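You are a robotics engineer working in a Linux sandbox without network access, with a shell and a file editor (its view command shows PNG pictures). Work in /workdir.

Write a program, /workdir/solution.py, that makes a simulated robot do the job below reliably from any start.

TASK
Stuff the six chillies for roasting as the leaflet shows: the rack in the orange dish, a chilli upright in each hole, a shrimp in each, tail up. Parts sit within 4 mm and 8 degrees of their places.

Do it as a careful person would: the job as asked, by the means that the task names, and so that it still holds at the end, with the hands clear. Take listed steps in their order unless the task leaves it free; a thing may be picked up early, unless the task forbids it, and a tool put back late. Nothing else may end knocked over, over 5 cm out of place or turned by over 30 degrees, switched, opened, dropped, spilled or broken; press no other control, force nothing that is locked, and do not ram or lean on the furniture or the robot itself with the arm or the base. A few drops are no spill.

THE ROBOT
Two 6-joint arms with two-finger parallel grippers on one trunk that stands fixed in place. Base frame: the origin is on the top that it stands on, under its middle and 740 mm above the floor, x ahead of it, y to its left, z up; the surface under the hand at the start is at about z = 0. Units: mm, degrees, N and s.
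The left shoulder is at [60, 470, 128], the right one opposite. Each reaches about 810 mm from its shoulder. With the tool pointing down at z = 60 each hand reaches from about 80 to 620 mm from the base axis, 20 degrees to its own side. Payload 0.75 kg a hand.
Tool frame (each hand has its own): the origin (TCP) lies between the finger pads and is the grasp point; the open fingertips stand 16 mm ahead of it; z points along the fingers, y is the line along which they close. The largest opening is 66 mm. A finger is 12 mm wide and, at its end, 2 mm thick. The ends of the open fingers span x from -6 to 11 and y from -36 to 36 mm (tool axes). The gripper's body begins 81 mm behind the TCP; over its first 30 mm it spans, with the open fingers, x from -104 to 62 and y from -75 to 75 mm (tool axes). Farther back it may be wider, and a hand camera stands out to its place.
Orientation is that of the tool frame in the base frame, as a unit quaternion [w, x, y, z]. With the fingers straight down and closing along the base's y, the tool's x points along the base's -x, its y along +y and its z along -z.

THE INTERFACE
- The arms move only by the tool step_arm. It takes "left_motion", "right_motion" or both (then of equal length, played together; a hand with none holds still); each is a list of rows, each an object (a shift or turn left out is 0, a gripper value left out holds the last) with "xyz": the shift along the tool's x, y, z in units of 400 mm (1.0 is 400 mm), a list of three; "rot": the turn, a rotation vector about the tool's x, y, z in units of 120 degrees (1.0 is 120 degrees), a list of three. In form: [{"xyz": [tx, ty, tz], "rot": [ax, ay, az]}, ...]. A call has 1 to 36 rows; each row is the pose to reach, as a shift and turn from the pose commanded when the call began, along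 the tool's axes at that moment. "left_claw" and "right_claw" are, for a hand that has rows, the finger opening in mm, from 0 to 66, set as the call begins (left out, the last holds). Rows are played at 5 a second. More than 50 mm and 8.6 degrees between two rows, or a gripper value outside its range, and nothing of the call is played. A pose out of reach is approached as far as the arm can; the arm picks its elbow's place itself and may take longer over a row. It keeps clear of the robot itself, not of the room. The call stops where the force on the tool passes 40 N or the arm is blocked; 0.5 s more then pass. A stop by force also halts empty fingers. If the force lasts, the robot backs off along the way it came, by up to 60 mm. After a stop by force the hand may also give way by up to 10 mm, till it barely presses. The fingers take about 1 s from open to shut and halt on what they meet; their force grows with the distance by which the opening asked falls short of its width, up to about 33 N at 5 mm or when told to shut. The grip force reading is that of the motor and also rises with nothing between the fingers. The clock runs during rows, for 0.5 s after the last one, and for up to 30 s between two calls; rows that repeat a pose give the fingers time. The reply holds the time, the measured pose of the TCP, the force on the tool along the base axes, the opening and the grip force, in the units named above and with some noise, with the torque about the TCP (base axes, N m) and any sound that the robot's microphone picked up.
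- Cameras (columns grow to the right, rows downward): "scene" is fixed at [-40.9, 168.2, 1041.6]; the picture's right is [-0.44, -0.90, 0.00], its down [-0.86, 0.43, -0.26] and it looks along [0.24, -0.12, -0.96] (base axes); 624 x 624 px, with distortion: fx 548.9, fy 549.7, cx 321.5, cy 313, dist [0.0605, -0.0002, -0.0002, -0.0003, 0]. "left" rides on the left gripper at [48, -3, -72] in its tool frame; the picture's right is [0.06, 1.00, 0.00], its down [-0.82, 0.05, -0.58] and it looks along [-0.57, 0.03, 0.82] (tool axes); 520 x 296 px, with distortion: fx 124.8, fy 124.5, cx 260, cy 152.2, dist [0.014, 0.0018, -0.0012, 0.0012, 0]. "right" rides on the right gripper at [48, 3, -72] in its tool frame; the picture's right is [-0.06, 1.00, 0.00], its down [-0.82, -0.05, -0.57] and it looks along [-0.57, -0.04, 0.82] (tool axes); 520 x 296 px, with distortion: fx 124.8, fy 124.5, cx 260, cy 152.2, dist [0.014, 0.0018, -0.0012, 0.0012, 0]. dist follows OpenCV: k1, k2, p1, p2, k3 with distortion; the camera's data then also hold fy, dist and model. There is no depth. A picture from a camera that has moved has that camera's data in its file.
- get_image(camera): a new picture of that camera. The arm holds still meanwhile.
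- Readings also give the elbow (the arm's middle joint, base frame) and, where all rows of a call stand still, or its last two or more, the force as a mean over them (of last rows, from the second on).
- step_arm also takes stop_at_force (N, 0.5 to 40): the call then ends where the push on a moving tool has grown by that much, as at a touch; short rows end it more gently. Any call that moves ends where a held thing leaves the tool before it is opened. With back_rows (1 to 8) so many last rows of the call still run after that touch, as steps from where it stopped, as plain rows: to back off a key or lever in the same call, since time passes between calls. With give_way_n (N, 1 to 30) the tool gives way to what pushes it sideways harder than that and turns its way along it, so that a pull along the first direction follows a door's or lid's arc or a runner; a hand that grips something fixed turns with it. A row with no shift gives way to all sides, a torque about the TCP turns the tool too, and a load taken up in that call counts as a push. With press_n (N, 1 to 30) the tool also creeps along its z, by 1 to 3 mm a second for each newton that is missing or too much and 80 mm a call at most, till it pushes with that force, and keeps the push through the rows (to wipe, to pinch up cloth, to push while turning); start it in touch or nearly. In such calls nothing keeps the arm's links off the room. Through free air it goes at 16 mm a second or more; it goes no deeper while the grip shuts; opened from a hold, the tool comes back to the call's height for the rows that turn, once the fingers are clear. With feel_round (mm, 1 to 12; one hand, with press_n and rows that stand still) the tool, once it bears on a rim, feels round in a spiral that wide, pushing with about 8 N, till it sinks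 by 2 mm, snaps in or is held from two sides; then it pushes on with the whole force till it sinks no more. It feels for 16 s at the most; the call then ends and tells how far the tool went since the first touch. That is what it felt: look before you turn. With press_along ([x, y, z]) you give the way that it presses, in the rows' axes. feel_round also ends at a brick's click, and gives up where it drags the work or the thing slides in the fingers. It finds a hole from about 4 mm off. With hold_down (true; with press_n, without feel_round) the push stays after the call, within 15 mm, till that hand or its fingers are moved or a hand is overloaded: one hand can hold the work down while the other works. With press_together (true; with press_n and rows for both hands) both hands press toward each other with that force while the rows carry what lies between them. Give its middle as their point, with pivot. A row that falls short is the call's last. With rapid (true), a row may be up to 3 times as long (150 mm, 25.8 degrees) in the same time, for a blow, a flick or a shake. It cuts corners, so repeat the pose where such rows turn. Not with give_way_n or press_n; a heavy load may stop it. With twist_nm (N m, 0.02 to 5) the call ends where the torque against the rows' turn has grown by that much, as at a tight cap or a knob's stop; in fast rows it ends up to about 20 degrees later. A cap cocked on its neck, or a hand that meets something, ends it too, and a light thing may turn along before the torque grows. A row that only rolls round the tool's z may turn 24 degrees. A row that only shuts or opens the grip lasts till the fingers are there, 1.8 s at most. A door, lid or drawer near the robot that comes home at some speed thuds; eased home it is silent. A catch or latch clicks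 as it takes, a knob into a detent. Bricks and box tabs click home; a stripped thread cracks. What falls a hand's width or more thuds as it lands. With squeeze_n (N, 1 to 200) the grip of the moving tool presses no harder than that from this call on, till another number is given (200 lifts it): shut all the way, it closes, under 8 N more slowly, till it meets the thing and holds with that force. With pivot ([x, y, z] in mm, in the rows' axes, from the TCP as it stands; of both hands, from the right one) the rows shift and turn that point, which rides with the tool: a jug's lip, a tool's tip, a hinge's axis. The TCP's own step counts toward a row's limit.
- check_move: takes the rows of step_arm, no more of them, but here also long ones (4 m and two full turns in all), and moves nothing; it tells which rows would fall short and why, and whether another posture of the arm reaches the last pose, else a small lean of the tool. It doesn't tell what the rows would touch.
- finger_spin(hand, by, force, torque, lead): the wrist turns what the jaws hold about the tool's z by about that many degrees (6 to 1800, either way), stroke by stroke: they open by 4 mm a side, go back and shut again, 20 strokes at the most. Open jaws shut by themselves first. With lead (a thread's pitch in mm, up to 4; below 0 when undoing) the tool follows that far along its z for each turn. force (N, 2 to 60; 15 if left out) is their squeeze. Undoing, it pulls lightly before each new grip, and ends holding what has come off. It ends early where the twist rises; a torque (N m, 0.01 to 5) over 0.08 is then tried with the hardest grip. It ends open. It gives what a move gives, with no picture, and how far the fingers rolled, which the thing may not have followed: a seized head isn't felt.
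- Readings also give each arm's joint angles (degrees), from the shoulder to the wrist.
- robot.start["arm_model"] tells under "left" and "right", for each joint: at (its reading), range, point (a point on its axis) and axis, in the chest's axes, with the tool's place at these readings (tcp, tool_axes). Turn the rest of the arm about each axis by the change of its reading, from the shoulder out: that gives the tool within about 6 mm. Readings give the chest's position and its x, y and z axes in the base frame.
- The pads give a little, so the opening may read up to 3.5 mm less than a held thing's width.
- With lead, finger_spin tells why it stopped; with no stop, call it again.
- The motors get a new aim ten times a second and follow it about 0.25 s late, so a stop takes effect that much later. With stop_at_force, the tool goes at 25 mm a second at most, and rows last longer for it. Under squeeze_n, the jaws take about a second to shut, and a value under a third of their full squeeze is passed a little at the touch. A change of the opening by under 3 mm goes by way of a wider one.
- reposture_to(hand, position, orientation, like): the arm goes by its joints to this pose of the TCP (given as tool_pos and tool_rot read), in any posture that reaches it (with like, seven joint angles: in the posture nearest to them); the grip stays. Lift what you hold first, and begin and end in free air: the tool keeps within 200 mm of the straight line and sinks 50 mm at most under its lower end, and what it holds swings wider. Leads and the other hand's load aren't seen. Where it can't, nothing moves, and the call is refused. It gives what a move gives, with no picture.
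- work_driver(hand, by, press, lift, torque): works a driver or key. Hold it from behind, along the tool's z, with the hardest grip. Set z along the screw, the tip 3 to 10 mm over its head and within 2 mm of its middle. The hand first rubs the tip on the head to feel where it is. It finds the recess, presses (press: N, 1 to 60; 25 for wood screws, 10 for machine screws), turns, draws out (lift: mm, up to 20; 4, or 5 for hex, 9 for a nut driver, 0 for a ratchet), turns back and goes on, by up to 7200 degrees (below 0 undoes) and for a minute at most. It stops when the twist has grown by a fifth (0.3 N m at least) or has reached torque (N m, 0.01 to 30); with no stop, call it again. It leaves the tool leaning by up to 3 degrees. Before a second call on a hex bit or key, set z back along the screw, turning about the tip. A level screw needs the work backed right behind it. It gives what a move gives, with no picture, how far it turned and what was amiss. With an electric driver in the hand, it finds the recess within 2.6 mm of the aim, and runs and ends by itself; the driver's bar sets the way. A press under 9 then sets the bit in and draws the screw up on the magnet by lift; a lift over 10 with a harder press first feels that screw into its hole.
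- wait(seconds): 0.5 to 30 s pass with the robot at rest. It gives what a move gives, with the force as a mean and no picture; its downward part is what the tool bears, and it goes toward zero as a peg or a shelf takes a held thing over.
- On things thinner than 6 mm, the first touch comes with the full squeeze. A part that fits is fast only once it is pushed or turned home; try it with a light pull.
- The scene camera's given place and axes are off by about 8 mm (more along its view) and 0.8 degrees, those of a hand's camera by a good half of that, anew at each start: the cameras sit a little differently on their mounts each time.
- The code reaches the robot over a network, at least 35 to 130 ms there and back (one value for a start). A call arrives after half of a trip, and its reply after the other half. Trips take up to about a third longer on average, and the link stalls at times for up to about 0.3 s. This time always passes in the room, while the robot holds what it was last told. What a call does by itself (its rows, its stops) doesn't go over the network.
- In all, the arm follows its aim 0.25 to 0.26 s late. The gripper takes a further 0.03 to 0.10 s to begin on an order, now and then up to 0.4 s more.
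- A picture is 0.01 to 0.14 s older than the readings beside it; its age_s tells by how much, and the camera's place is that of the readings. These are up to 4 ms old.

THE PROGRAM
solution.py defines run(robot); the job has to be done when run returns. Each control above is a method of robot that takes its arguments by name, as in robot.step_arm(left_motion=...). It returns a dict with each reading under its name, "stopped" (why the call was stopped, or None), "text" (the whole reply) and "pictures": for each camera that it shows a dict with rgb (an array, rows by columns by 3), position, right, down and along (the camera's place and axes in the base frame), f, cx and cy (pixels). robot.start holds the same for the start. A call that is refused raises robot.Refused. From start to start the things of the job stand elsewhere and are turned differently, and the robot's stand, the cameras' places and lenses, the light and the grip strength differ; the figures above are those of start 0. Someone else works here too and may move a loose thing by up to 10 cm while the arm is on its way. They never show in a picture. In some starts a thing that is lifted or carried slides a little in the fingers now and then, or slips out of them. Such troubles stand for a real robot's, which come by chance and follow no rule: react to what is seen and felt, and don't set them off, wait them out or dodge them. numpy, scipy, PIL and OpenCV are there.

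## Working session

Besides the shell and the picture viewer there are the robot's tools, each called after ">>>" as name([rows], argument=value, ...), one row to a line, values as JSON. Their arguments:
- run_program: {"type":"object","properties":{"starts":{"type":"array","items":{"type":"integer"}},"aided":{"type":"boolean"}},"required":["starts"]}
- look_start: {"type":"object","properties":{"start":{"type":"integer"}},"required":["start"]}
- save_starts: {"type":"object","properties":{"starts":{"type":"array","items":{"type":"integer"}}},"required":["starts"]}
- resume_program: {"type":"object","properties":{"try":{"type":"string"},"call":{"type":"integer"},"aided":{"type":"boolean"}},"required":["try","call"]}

Start 0 reads:
t: 0.0
left_tool_pos: [310.0, 329.0, 280.5]
left_tool_rot: [-0.006, 0.001, 1.0, 0.003]
left_force: [0.0, 0.7, -0.7]
left_moment: [-0.01, -0.01, 0.03]
left_opening: 66.1
left_finger_force: 0.1
left_joint angles: [29.5, -12.4, 0.0, 93.5, 0.0, 99.7, 29.3]
left_elbow: [60.6, 475.5, 435.5]
right_tool_pos: [287.8, -18.4, 210.0]
right_tool_rot: [-0.004, -0.004, 1.0, -0.007]
right_force: [0.7, -0.1, -0.5]
right_moment: [-0.07, 0.02, -0.01]
right_opening: 66.1
right_finger_force: 0.1
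right_joint angles: [63.2, 33.8, 0.0, 43.5, 0.1, 103.6, 62.8]
right_elbow: [157.9, -279.5, 343.3]
chest position: [0.2, 0.1, 127.8]
chest axes: [[1.0, 0.0004, 0.0], [-0.0004, 1.0, 0.0], [0.0, 0.0, 1.0]]
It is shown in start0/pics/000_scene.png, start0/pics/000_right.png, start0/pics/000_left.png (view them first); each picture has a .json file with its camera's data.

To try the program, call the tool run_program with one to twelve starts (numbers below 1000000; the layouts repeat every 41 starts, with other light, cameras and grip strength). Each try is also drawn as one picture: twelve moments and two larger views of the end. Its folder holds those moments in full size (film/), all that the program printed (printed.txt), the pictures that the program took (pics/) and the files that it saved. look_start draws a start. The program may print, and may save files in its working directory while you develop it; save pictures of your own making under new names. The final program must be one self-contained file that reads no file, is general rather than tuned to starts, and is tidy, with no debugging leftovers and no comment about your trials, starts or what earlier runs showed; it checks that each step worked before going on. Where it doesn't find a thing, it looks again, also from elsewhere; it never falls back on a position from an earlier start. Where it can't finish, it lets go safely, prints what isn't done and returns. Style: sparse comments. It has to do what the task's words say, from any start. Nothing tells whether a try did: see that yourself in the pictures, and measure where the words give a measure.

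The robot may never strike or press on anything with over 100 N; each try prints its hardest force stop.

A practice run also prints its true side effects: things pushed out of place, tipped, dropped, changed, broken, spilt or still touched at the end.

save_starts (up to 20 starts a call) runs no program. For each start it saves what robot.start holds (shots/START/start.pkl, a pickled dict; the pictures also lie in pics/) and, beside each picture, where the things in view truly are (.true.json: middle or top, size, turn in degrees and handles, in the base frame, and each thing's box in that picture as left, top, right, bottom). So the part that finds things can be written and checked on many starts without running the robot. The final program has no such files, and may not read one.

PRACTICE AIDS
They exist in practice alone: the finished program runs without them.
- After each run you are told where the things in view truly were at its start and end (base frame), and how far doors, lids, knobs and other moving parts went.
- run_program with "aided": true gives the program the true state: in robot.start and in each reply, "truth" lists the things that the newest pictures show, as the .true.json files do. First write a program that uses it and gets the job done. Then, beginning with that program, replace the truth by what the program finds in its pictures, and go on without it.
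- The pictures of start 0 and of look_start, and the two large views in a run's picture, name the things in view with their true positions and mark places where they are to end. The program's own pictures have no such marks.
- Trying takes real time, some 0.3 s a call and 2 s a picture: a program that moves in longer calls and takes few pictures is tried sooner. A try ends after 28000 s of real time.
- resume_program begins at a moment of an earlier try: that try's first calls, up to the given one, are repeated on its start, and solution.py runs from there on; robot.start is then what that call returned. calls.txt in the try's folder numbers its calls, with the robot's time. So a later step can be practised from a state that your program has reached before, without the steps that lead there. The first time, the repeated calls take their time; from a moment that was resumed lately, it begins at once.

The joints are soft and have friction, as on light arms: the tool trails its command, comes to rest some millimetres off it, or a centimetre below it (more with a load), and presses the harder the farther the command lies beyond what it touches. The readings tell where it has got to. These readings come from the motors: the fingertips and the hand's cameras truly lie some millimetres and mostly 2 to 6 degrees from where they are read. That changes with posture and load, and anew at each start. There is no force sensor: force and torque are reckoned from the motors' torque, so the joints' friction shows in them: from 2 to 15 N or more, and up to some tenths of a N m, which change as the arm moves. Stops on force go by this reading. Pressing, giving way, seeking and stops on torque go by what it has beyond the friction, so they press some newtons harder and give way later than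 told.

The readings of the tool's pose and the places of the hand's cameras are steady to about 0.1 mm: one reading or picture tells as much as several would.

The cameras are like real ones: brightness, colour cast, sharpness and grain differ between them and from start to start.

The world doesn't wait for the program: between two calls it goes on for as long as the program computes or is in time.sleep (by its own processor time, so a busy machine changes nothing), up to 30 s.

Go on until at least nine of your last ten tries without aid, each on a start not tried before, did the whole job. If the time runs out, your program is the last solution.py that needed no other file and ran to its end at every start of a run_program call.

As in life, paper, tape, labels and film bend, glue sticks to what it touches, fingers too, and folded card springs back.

```bash
cd /workdir; ls -laR . | head -50; cat start0/pics/*.json; nproc; free -g; python3 -c "import cv2, scipy, numpy, sys; print(cv2.__version__, scipy.__version__, numpy.__version__, sys.version)"
```

```text
.:
total 16
drwxr-xr-x  4 agent agent 4096 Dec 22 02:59 .
drwxr-xr-x 22 root  root  4096 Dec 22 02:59 ..
drwxr-xr-x  2 agent agent 4096 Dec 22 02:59 pics
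drwxr-xr-x  3 agent agent 4096 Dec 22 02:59 start0

./pics:
total 8
drwxr-xr-x 2 agent agent 4096 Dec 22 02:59 .
drwxr-xr-x 4 agent agent 4096 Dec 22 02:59 ..

./start0:
total 12
drwxr-xr-x 3 agent agent 4096 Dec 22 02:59 .
drwxr-xr-x 4 agent agent 4096 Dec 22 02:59 ..
drwxr-xr-x 2 agent agent 4096 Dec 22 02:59 pics

./start0/pics:
total 956
drwxr-xr-x 2 agent agent   4096 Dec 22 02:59 .
drwxr-xr-x 3 agent agent   4096 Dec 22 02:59 ..
-rw-r--r-- 1 agent agent    271 Jan  1  1970 000_left.json
-rw-r--r-- 1 agent agent 205726 Jan  1  1970 000_left.png
-rw-r--r-- 1 agent agent    273 Jan  1  1970 000_right.json
-rw-r--r-- 1 agent agent 224619 Jan  1  1970 000_right.png
-rw-r--r-- 1 agent agent    275 Jan  1  1970 000_scene.json
-rw-r--r-- 1 agent agent 521056 Jan  1  1970 000_scene.png
{"position": [263.3, 326.2, 352.3], "right": [-0.0587, 0.9983, 0.0091], "down": [0.8229, 0.0433, 0.5665], "along": [0.5651, 0.0408, -0.824], "f": 124.8, "cx": 260.0, "cy": 152.2, "fy": 124.5, "dist": [0.014, 0.0018, -0.0012, 0.0012, 0], "model": "radial", "age_s": 0.038}{"position": [240.5, -15.0, 282.0], "right": [0.0532, 0.9985, -0.0139], "down": [0.8218, -0.0358, 0.5687], "along": [0.5673, -0.0416, -0.8224], "f": 124.8, "cx": 260.0, "cy": 152.2, "fy": 124.5, "dist": [0.014, 0.0018, -0.0012, 0.0012, 0], "model": "radial", "age_s": 0.04}{"position": [-40.9, 168.2, 1041.6], "right": [-0.4427, -0.8967, 0.0], "down": [-0.865, 0.427, -0.2635], "along": [0.2363, -0.1167, -0.9647], "f": 548.9, "cx": 321.5, "cy": 313.0, "fy": 549.7, "dist": [0.0605, -0.0002, -0.0002, -0.0003, 0], "model": "radial", "age_s": 0.024}2
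               total        used        free      shared  buff/cache   available
Mem:               3           0           3           0           0           3
Swap:              0           0           0
4.12.0 1.16.1 2.3.5 3.13.15 (main, Aug  5 2026, 12:25:43) [GCC 15.3.0]
```

View /workdir/start0/pics/000_scene.png

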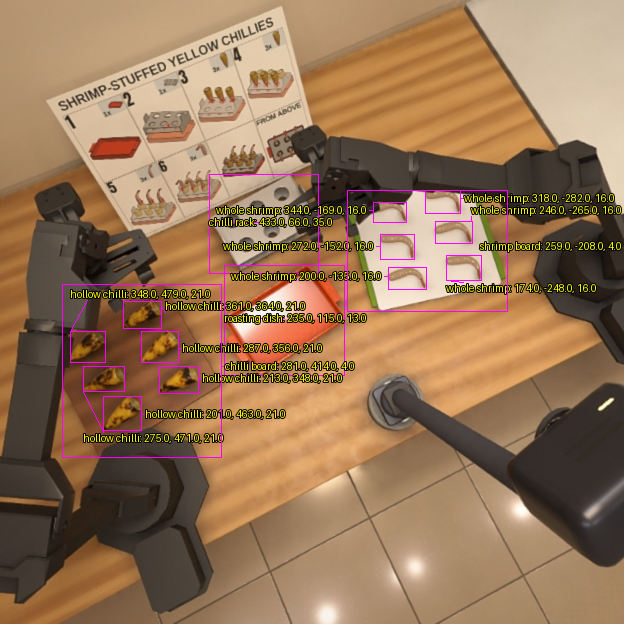

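View /workdir/start0/pics/000_right.png

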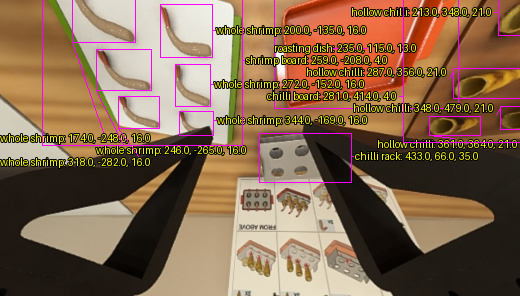

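View /workdir/start0/pics/000_left.png

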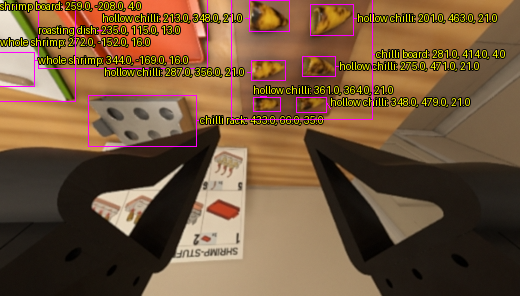

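>>> save_starts(starts=[0,1,2,3,4,5,6,7,8,9,10,11,12,13,14,15,16,17,18,19])

```text
shots/0: start.pkl, pics/000_scene.true.json, pics/000_right.true.json, pics/000_left.true.json
shots/1: start.pkl, pics/000_scene.true.json, pics/000_right.true.json, pics/000_left.true.json
shots/2: start.pkl, pics/000_scene.true.json, pics/000_right.true.json, pics/000_left.true.json
shots/3: start.pkl, pics/000_scene.true.json, pics/000_right.true.json, pics/000_left.true.json
shots/4: start.pkl, pics/000_scene.true.json, pics/000_right.true.json, pics/000_left.true.json
shots/5: start.pkl, pics/000_scene.true.json, pics/000_right.true.json, pics/000_left.true.json
shots/6: start.pkl, pics/000_scene.true.json, pics/000_right.true.json, pics/000_left.true.json
shots/7: start.pkl, pics/000_scene.true.json, pics/000_right.true.json, pics/000_left.true.json
shots/8: start.pkl, pics/000_scene.true.json, pics/000_right.true.json, pics/000_left.true.json
shots/9: start.pkl, pics/000_scene.true.json, pics/000_right.true.json, pics/000_left.true.json
shots/10: start.pkl, pics/000_scene.true.json, pics/000_right.true.json, pics/000_left.true.json
shots/11: start.pkl, pics/000_scene.true.json, pics/000_right.true.json, pics/000_left.true.json
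shots/12: start.pkl, pics/000_scene.true.json, pics/000_right.true.json, pics/000_left.true.json
shots/13: start.pkl, pics/000_scene.true.json, pics/000_right.true.json, pics/000_left.true.json
shots/14: start.pkl, pics/000_scene.true.json, pics/000_right.true.json, pics/000_left.true.json
shots/15: start.pkl, pics/000_scene.true.json, pics/000_right.true.json, pics/000_left.true.json
shots/16: start.pkl, pics/000_scene.true.json, pics/000_right.true.json, pics/000_left.true.json
shots/17: start.pkl, pics/000_scene.true.json, pics/000_right.true.json, pics/000_left.true.json
shots/18: start.pkl, pics/000_scene.true.json, pics/000_right.true.json, pics/000_left.true.json
shots/19: start.pkl, pics/000_scene.true.json, pics/000_right.true.json, pics/000_left.true.json
```

```bash
cd /workdir; ls -R shots/0; cat shots/0/pics/000_scene.true.json; echo; python3 -c "
import pickle
d=pickle.load(open('shots/0/start.pkl','rb'))
for k,v in d.items():
    if k=='pictures':
        for c,p in v.items():
            print(c,{a:(b.shape if a=='rgb' else b) for a,b in p.items()})
    else: print(k,repr(v))
"
```

```text
shots/0:
pics
start.pkl

shots/0/pics:
000_left.json
000_left.png
000_left.true.json
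000_right.json
000_right.png
000_right.true.json
000_scene.json
000_scene.png
000_scene.true.json
{"time_s": 0.0, "things": [{"name": "roasting dish", "centre": [235.0, 115.0, 13.0], "size": [228.0, 134.0, 26.0], "yaw": -82.0, "tilt": 0, "foot_top_z": [0.0, 26.0], "box": [224, 265, 344, 375]}, {"name": "chilli rack", "centre": [433.0, 66.0, 35.0], "size": [186.0, 116.0, 70.0], "yaw": -85.0, "tilt": 0, "foot_top_z": [0.0, 70.0], "box": [209, 174, 318, 273]}, {"name": "hollow chilli", "centre": [201.0, 463.0, 21.0], "size": [34.0, 33.0, 72.0], "yaw": -141.0, "tilt": 81, "foot_top_z": [-6.0, 47.0], "box": [103, 396, 141, 430]}, {"name": "whole shrimp", "centre": [200.0, -135.0, 16.0], "size": [53.0, 17.0, 64.0], "yaw": 175.0, "tilt": 92, "foot_top_z": [6.0, 25.0], "box": [388, 267, 426, 289]}, {"name": "hollow chilli", "centre": [213.0, 348.0, 21.0], "size": [34.0, 33.0, 72.0], "yaw": -155.0, "tilt": 81, "foot_top_z": [-6.0, 47.0], "box": [159, 366, 198, 393]}, {"name": "whole shrimp", "centre": [174.0, -248.0, 16.0], "size": [53.0, 17.0, 64.0], "yaw": 161.0, "tilt": 92, "foot_top_z": [6.0, 25.0], "box": [446, 255, 481, 280]}, {"name": "hollow chilli", "centre": [275.0, 471.0, 21.0], "size": [34.0, 33.0, 72.0], "yaw": -158.0, "tilt": 81, "foot_top_z": [-6.0, 47.0], "box": [83, 366, 124, 391]}, {"name": "whole shrimp", "centre": [272.0, -152.0, 16.0], "size": [53.0, 17.0, 64.0], "yaw": 158.0, "tilt": 92, "foot_top_z": [6.0, 25.0], "box": [380, 234, 414, 259]}, {"name": "hollow chilli", "centre": [287.0, 356.0, 21.0], "size": [34.0, 33.0, 72.0], "yaw": -144.0, "tilt": 81, "foot_top_z": [-6.0, 47.0], "box": [141, 331, 178, 362]}, {"name": "whole shrimp", "centre": [246.0, -265.0, 16.0], "size": [53.0, 17.0, 64.0], "yaw": 172.0, "tilt": 92, "foot_top_z": [6.0, 25.0], "box": [435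, 221, 472, 243]}, {"name": "hollow chilli", "centre": [348.0, 479.0, 21.0], "size": [34.0, 33.0, 72.0], "yaw": -142.0, "tilt": 81, "foot_top_z": [-6.0, 47.0], "box": [70, 331, 105, 362]}, {"name": "whole shrimp", "centre": [344.0, -169.0, 16.0], "size": [53.0, 17.0, 64.0], "yaw": 174.0, "tilt": 92, "foot_top_z": [6.0, 25.0], "box": [373, 202, 406, 222]}, {"name": "hollow chilli", "centre": [361.0, 364.0, 21.0], "size": [34.0, 33.0, 72.0], "yaw": -153.0, "tilt": 81, "foot_top_z": [-6.0, 47.0], "box": [123, 301, 161, 328]}, {"name": "whole shrimp", "centre": [318.0, -282.0, 16.0], "size": [53.0, 17.0, 64.0], "yaw": 163.0, "tilt": 92, "foot_top_z": [6.0, 25.0], "box": [425, 190, 460, 213]}, {"name": "shrimp board", "centre": [259.0, -208.0, 4.0], "size": [274.0, 240.0, 8.0], "yaw": -103.0, "tilt": 0, "foot_top_z": [0.0, 8.0], "box": [347, 190, 507, 311]}, {"name": "chilli board", "centre": [281.0, 414.0, 4.0], "size": [250.0, 240.0, 8.0], "yaw": -84.0, "tilt": 0, "foot_top_z": [0.0, 8.0], "box": [62, 284, 221, 457]}]}
stopped None
text 't: 0.0\nleft_tool_pos: [310.0, 329.0, 280.5]\nleft_tool_rot: [-0.006, 0.001, 1.0, 0.003]\nleft_force: [0.0, 0.7, -0.7]\nleft_moment: [-0.01, -0.01, 0.03]\nleft_opening: 66.1\nleft_finger_force: 0.1\nleft_joint angles: [29.5, -12.4, 0.0, 93.5, 0.0, 99.7, 29.3]\nleft_elbow: [60.6, 475.5, 435.5]\nright_tool_pos: [287.8, -18.4, 210.0]\nright_tool_rot: [-0.004, -0.004, 1.0, -0.007]\nright_force: [0.7, -0.1, -0.5]\nright_moment: [-0.07, 0.02, -0.01]\nright_opening: 66.1\nright_finger_force: 0.1\nright_joint angles: [63.2, 33.8, 0.0, 43.5, 0.1, 103.6, 62.8]\nright_elbow: [157.9, -279.5, 343.3]\nchest position: [0.2, 0.1, 127.8]\nchest axes: [[1.0, 0.0004, 0.0], [-0.0004, 1.0, 0.0], [0.0, 0.0, 1.0]]'
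t 0.0
left_tool_pos [310.0, 329.0, 280.5]
left_tool_rot [-0.006, 0.001, 1.0, 0.003]
left_force [0.0, 0.7, -0.7]
left_moment [-0.01, -0.01, 0.03]
left_opening 66.1
left_finger_force 0.1
left_joint angles [29.5, -12.4, 0.0, 93.5, 0.0, 99.7, 29.3]
left_elbow [60.6, 475.5, 435.5]
right_tool_pos [287.8, -18.4, 210.0]
right_tool_rot [-0.004, -0.004, 1.0, -0.007]
right_force [0.7, -0.1, -0.5]
right_moment [-0.07, 0.02, -0.01]
right_opening 66.1
right_finger_force 0.1
right_joint angles [63.2, 33.8, 0.0, 43.5, 0.1, 103.6, 62.8]
right_elbow [157.9, -279.5, 343.3]
chest position [0.2, 0.1, 127.8]
chest axes [[1.0, 0.0004, 0.0], [-0.0004, 1.0, 0.0], [0.0, 0.0, 1.0]]
scene {'position': array([ -40.9,  168.2, 1041.6]), 'right': array([-0.4427, -0.8967,  0.    ]), 'down': array([-0.865 ,  0.427 , -0.2635]), 'along': array([ 0.2363, -0.1167, -0.9647]), 'f': 548.9, 'cx': 321.5, 'cy': 313.0, 'fy': 549.7, 'dist': array([ 0.0605, -0.0002, -0.0002, -0.0003,  0.    ]), 'model': 'radial', 'age_s': 0.024, 'rgb': (624, 624, 3)}
right {'position': array([240.5, -15. , 282. ]), 'right': array([ 0.0532,  0.9985, -0.0139]), 'down': array([ 0.8218, -0.0358,  0.5687]), 'along': array([ 0.5673, -0.0416, -0.8224]), 'f': 124.8, 'cx': 260.0, 'cy': 152.2, 'fy': 124.5, 'dist': array([ 0.014 ,  0.0018, -0.0012,  0.0012,  0.    ]), 'model': 'radial', 'age_s': 0.04, 'rgb': (296, 520, 3)}
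left {'position': array([263.3, 326.2, 352.3]), 'right': array([-0.0587,  0.9983,  0.0091]), 'down': array([0.8229, 0.0433, 0.5665]), 'along': array([ 0.5651,  0.0408, -0.824 ]), 'f': 124.8, 'cx': 260.0, 'cy': 152.2, 'fy': 124.5, 'dist': array([ 0.014 ,  0.0018, -0.0012,  0.0012,  0.    ]), 'model': 'radial', 'age_s': 0.038, 'rgb': (296, 520, 3)}
arm_model {'left': {'at': [29.45, -12.43, 0.0, 93.53, -0.02, 99.71, 29.28], 'range': [[-175.0, 175.0], [-104.0, 70.0], [0.0, 0.0], [2.0, 178.0], [-175.0, 175.0], [-105.0, 126.0], [-175.0, 175.0]], 'point': [[60.0, 470.0, -48.0], [60.0, 470.0, 0.0], [60.0, 470.0, 0.0], [54.4, 473.1, 305.8], [226.5, 376.0, 336.8], [312.5, 327.4, 352.2], [311.2, 328.2, 247.5]], 'axis': [[0.0, 0.0, -1.0], [0.4917, 0.8708, 0.0], [0.0, 0.0, 0.0], [0.4917, 0.8708, 0.0], [-0.8603, 0.4858, -0.1547], [0.4916, 0.8708, 0.0004], [0.0122, -0.0073, 0.9999]], 'slides': [False, False, False, False, False, False, False], 'tcp': [310.2, 328.9, 152.5], 'tool_axes': [[-0.9999, 0.0021, 0.0114], [0.0022, 1.0, 0.0073], [-0.0114, 0.0073, -0.9999]]}, 'right': {'at': [63.19, 33.83, 0.0, 43.54, 0.13, 103.64, 62.84], 'range': [[-175.0, 175.0], [-104.0, 70.0], [0.0, 0.0], [2.0, 178.0], [-175.0, 175.0], [-105.0, 126.0], [-175.0, 175.0]], 'point': [[60.0, -470.0, -48.0], [60.0, -470.0, 0.0], [60.0, -470.0, 0.0], [157.6, -276.8, 216.1], [245.7, -102.6, 259.8], [289.7, -15.5, 281.7], [288.6, -17.0, 177.0]], 'axis': [[0.0, 0.0, 1.0], [-0.8925, 0.451, 0.0], [0.0, 0.0, 0.0], [-0.8925, 0.451, 0.0], [0.4401, 0.8709, 0.2187], [-0.8927, 0.4506, 0.0023], [-0.0099, -0.0146, -0.9998]], 'slides': [False, False, False, False, False, False, False], 'tcp': [287.8, -18.4, 82.0], 'tool_axes': [[-0.9999, -0.0057, 0.0092], [-0.0059, 0.9999, -0.0145], [-0.0091, -0.0146, -0.9999]]}}
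```

View /workdir/shots/0/pics/000_scene.png

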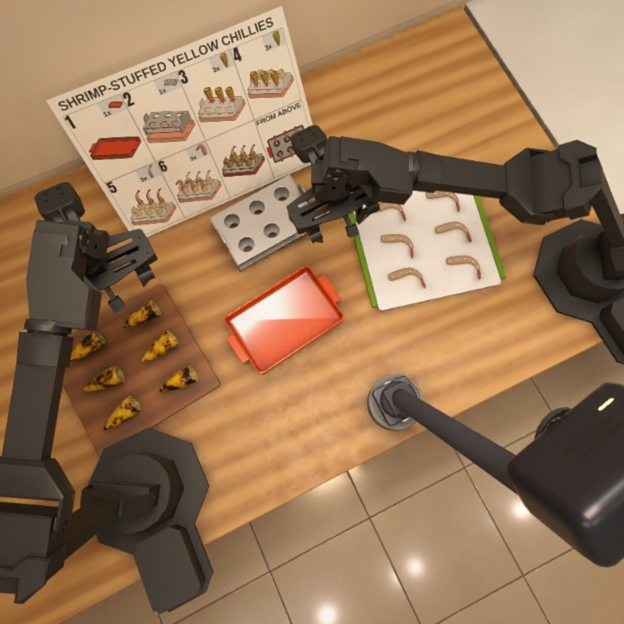

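```bash
cd /workdir; mkdir -p v; python3 -c "
import cv2, numpy as np
im=cv2.imread('shots/0/pics/000_scene.png')
c=im[0:250,40:330]
cv2.imwrite('v/a.png',cv2.resize(c,None,fx=4.5,fy=4.5,interpolation=cv2.INTER_CUBIC))
ims=[cv2.resize(cv2.imread(f'shots/{i}/pics/000_scene.png'),(416,416),interpolation=cv2.INTER_AREA) for i in range(1,13)]
cv2.imwrite('v/b.png',np.vstack([np.hstack(ims[i*4:i*4+4]) for i in range(3)]))
"
```

```text
(no output)
```

View /workdir/v/a.png

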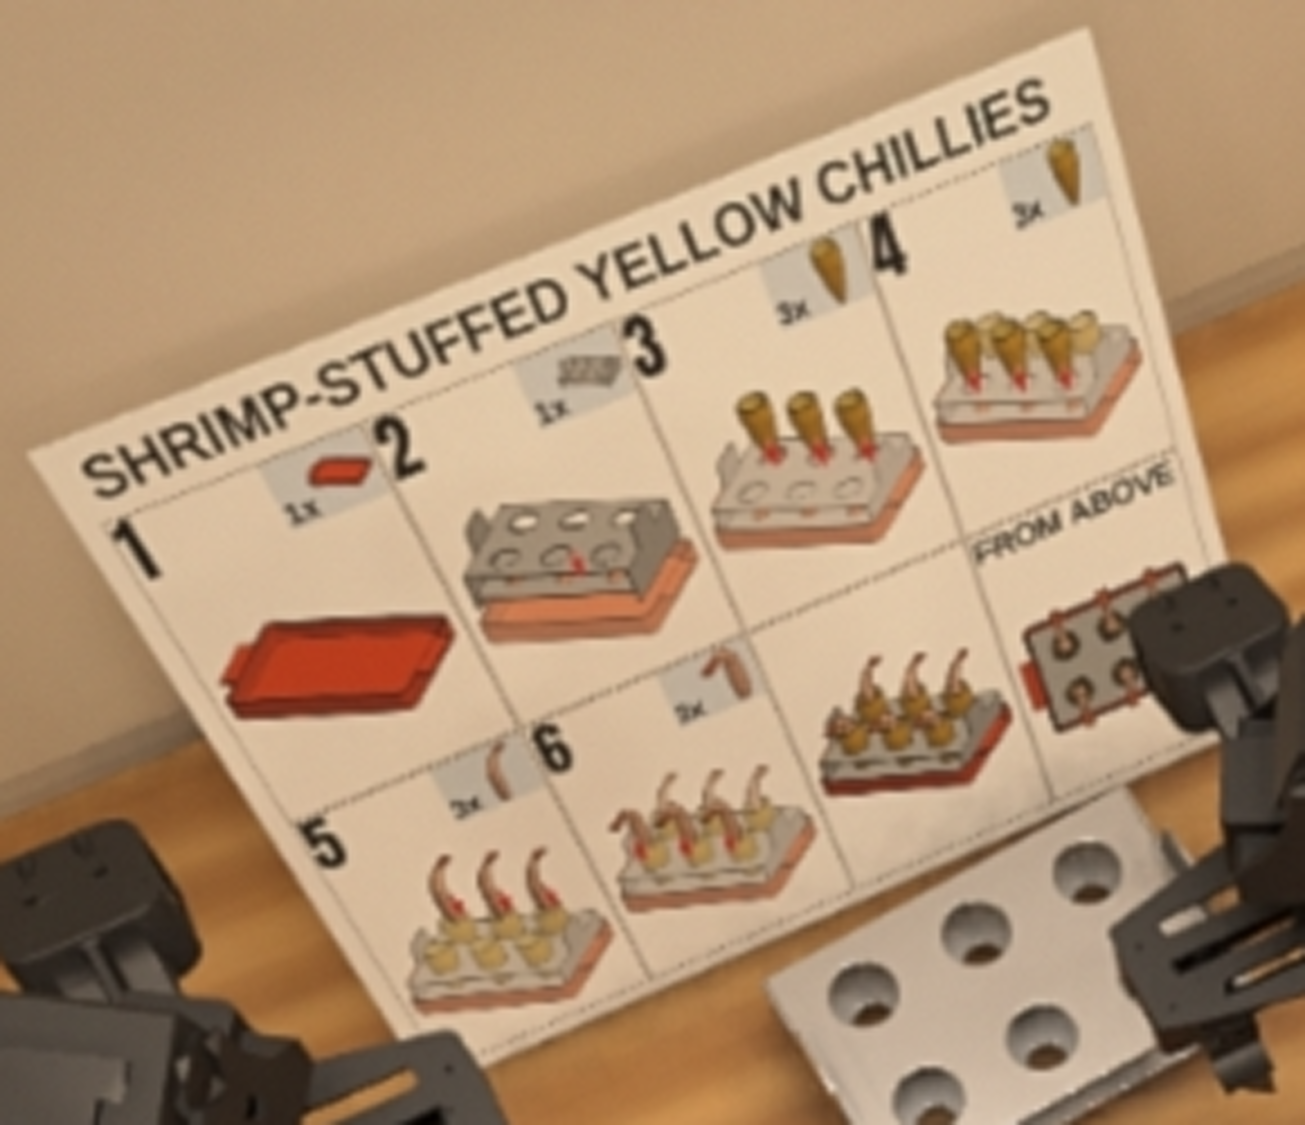

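View /workdir/v/b.png

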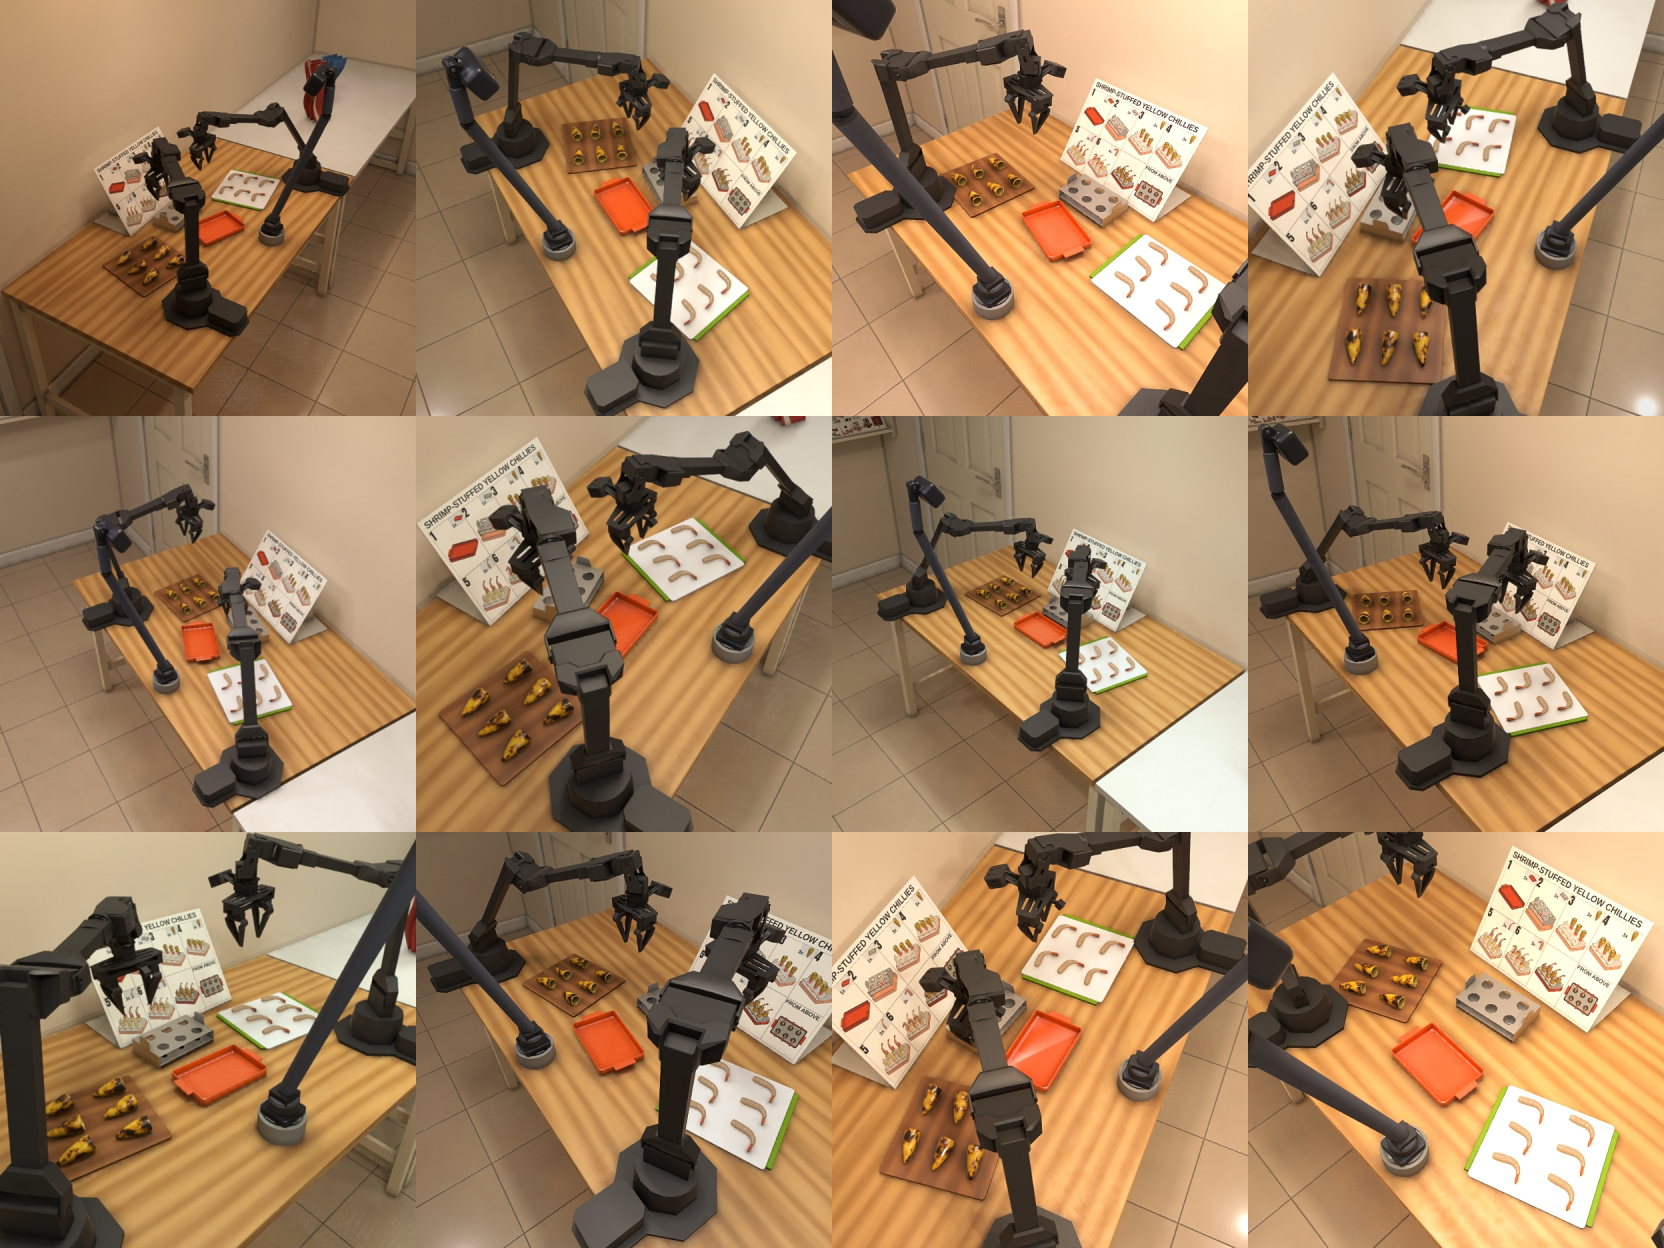

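>>> save_starts(starts=[20,21,22,23,24,25,26,27,28,29,30,31,32,33,34,35,36,37,38,39])

```text
shots/20: start.pkl, pics/000_scene.true.json, pics/000_right.true.json, pics/000_left.true.json
shots/21: start.pkl, pics/000_scene.true.json, pics/000_right.true.json, pics/000_left.true.json
shots/22: start.pkl, pics/000_scene.true.json, pics/000_right.true.json, pics/000_left.true.json
shots/23: start.pkl, pics/000_scene.true.json, pics/000_right.true.json, pics/000_left.true.json
shots/24: start.pkl, pics/000_scene.true.json, pics/000_right.true.json, pics/000_left.true.json
shots/25: start.pkl, pics/000_scene.true.json, pics/000_right.true.json, pics/000_left.true.json
shots/26: start.pkl, pics/000_scene.true.json, pics/000_right.true.json, pics/000_left.true.json
shots/27: start.pkl, pics/000_scene.true.json, pics/000_right.true.json, pics/000_left.true.json
shots/28: start.pkl, pics/000_scene.true.json, pics/000_right.true.json, pics/000_left.true.json
shots/29: start.pkl, pics/000_scene.true.json, pics/000_right.true.json, pics/000_left.true.json
shots/30: start.pkl, pics/000_scene.true.json, pics/000_right.true.json, pics/000_left.true.json
shots/31: start.pkl, pics/000_scene.true.json, pics/000_right.true.json, pics/000_left.true.json
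shots/32: start.pkl, pics/000_scene.true.json, pics/000_right.true.json, pics/000_left.true.json
shots/33: start.pkl, pics/000_scene.true.json, pics/000_right.true.json, pics/000_left.true.json
shots/34: start.pkl, pics/000_scene.true.json, pics/000_right.true.json, pics/000_left.true.json
shots/35: start.pkl, pics/000_scene.true.json, pics/000_right.true.json, pics/000_left.true.json
shots/36: start.pkl, pics/000_scene.true.json, pics/000_right.true.json, pics/000_left.true.json
shots/37: start.pkl, pics/000_scene.true.json, pics/000_right.true.json, pics/000_left.true.json
shots/38: start.pkl, pics/000_scene.true.json, pics/000_right.true.json, pics/000_left.true.json
shots/39: start.pkl, pics/000_scene.true.json, pics/000_right.true.json, pics/000_left.true.json
```

>>> look_start(start=12)

```text
t: 0.0
left_tool_pos: [359.2, 370.2, 306.0]
left_tool_rot: [-0.006, 0.0, 1.0, 0.003]
left_force: [-0.8, 0.4, -1.2]
left_moment: [-0.02, 0.04, 0.03]
left_opening: 66.0
left_finger_force: 0.1
left_joint angles: [18.5, -6.2, 0.0, 82.1, -0.1, 104.9, 18.4]
left_elbow: [83.7, 461.5, 433.0]
right_tool_pos: [395.7, -469.7, 203.6]
right_tool_rot: [-0.007, 0.002, 1.0, 0.001]
right_force: [1.2, 0.0, -0.8]
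right_moment: [0.02, 0.04, -0.01]
right_opening: 65.9
right_finger_force: 0.1
right_joint angles: [0.0, -3.8, 0.0, 99.1, 0.1, 85.5, 0.1]
right_elbow: [101.2, -468.5, 430.5]
chest position: [-0.1, -0.2, 128.0]
chest axes: [[1.0, 0.0, 0.0], [0.0, 1.0, 0.0], [0.0, 0.0, 1.0]]
pictures: runs/003_start12/pics/000_scene.png, runs/003_start12/pics/000_right.png, runs/003_start12/pics/000_left.png
```

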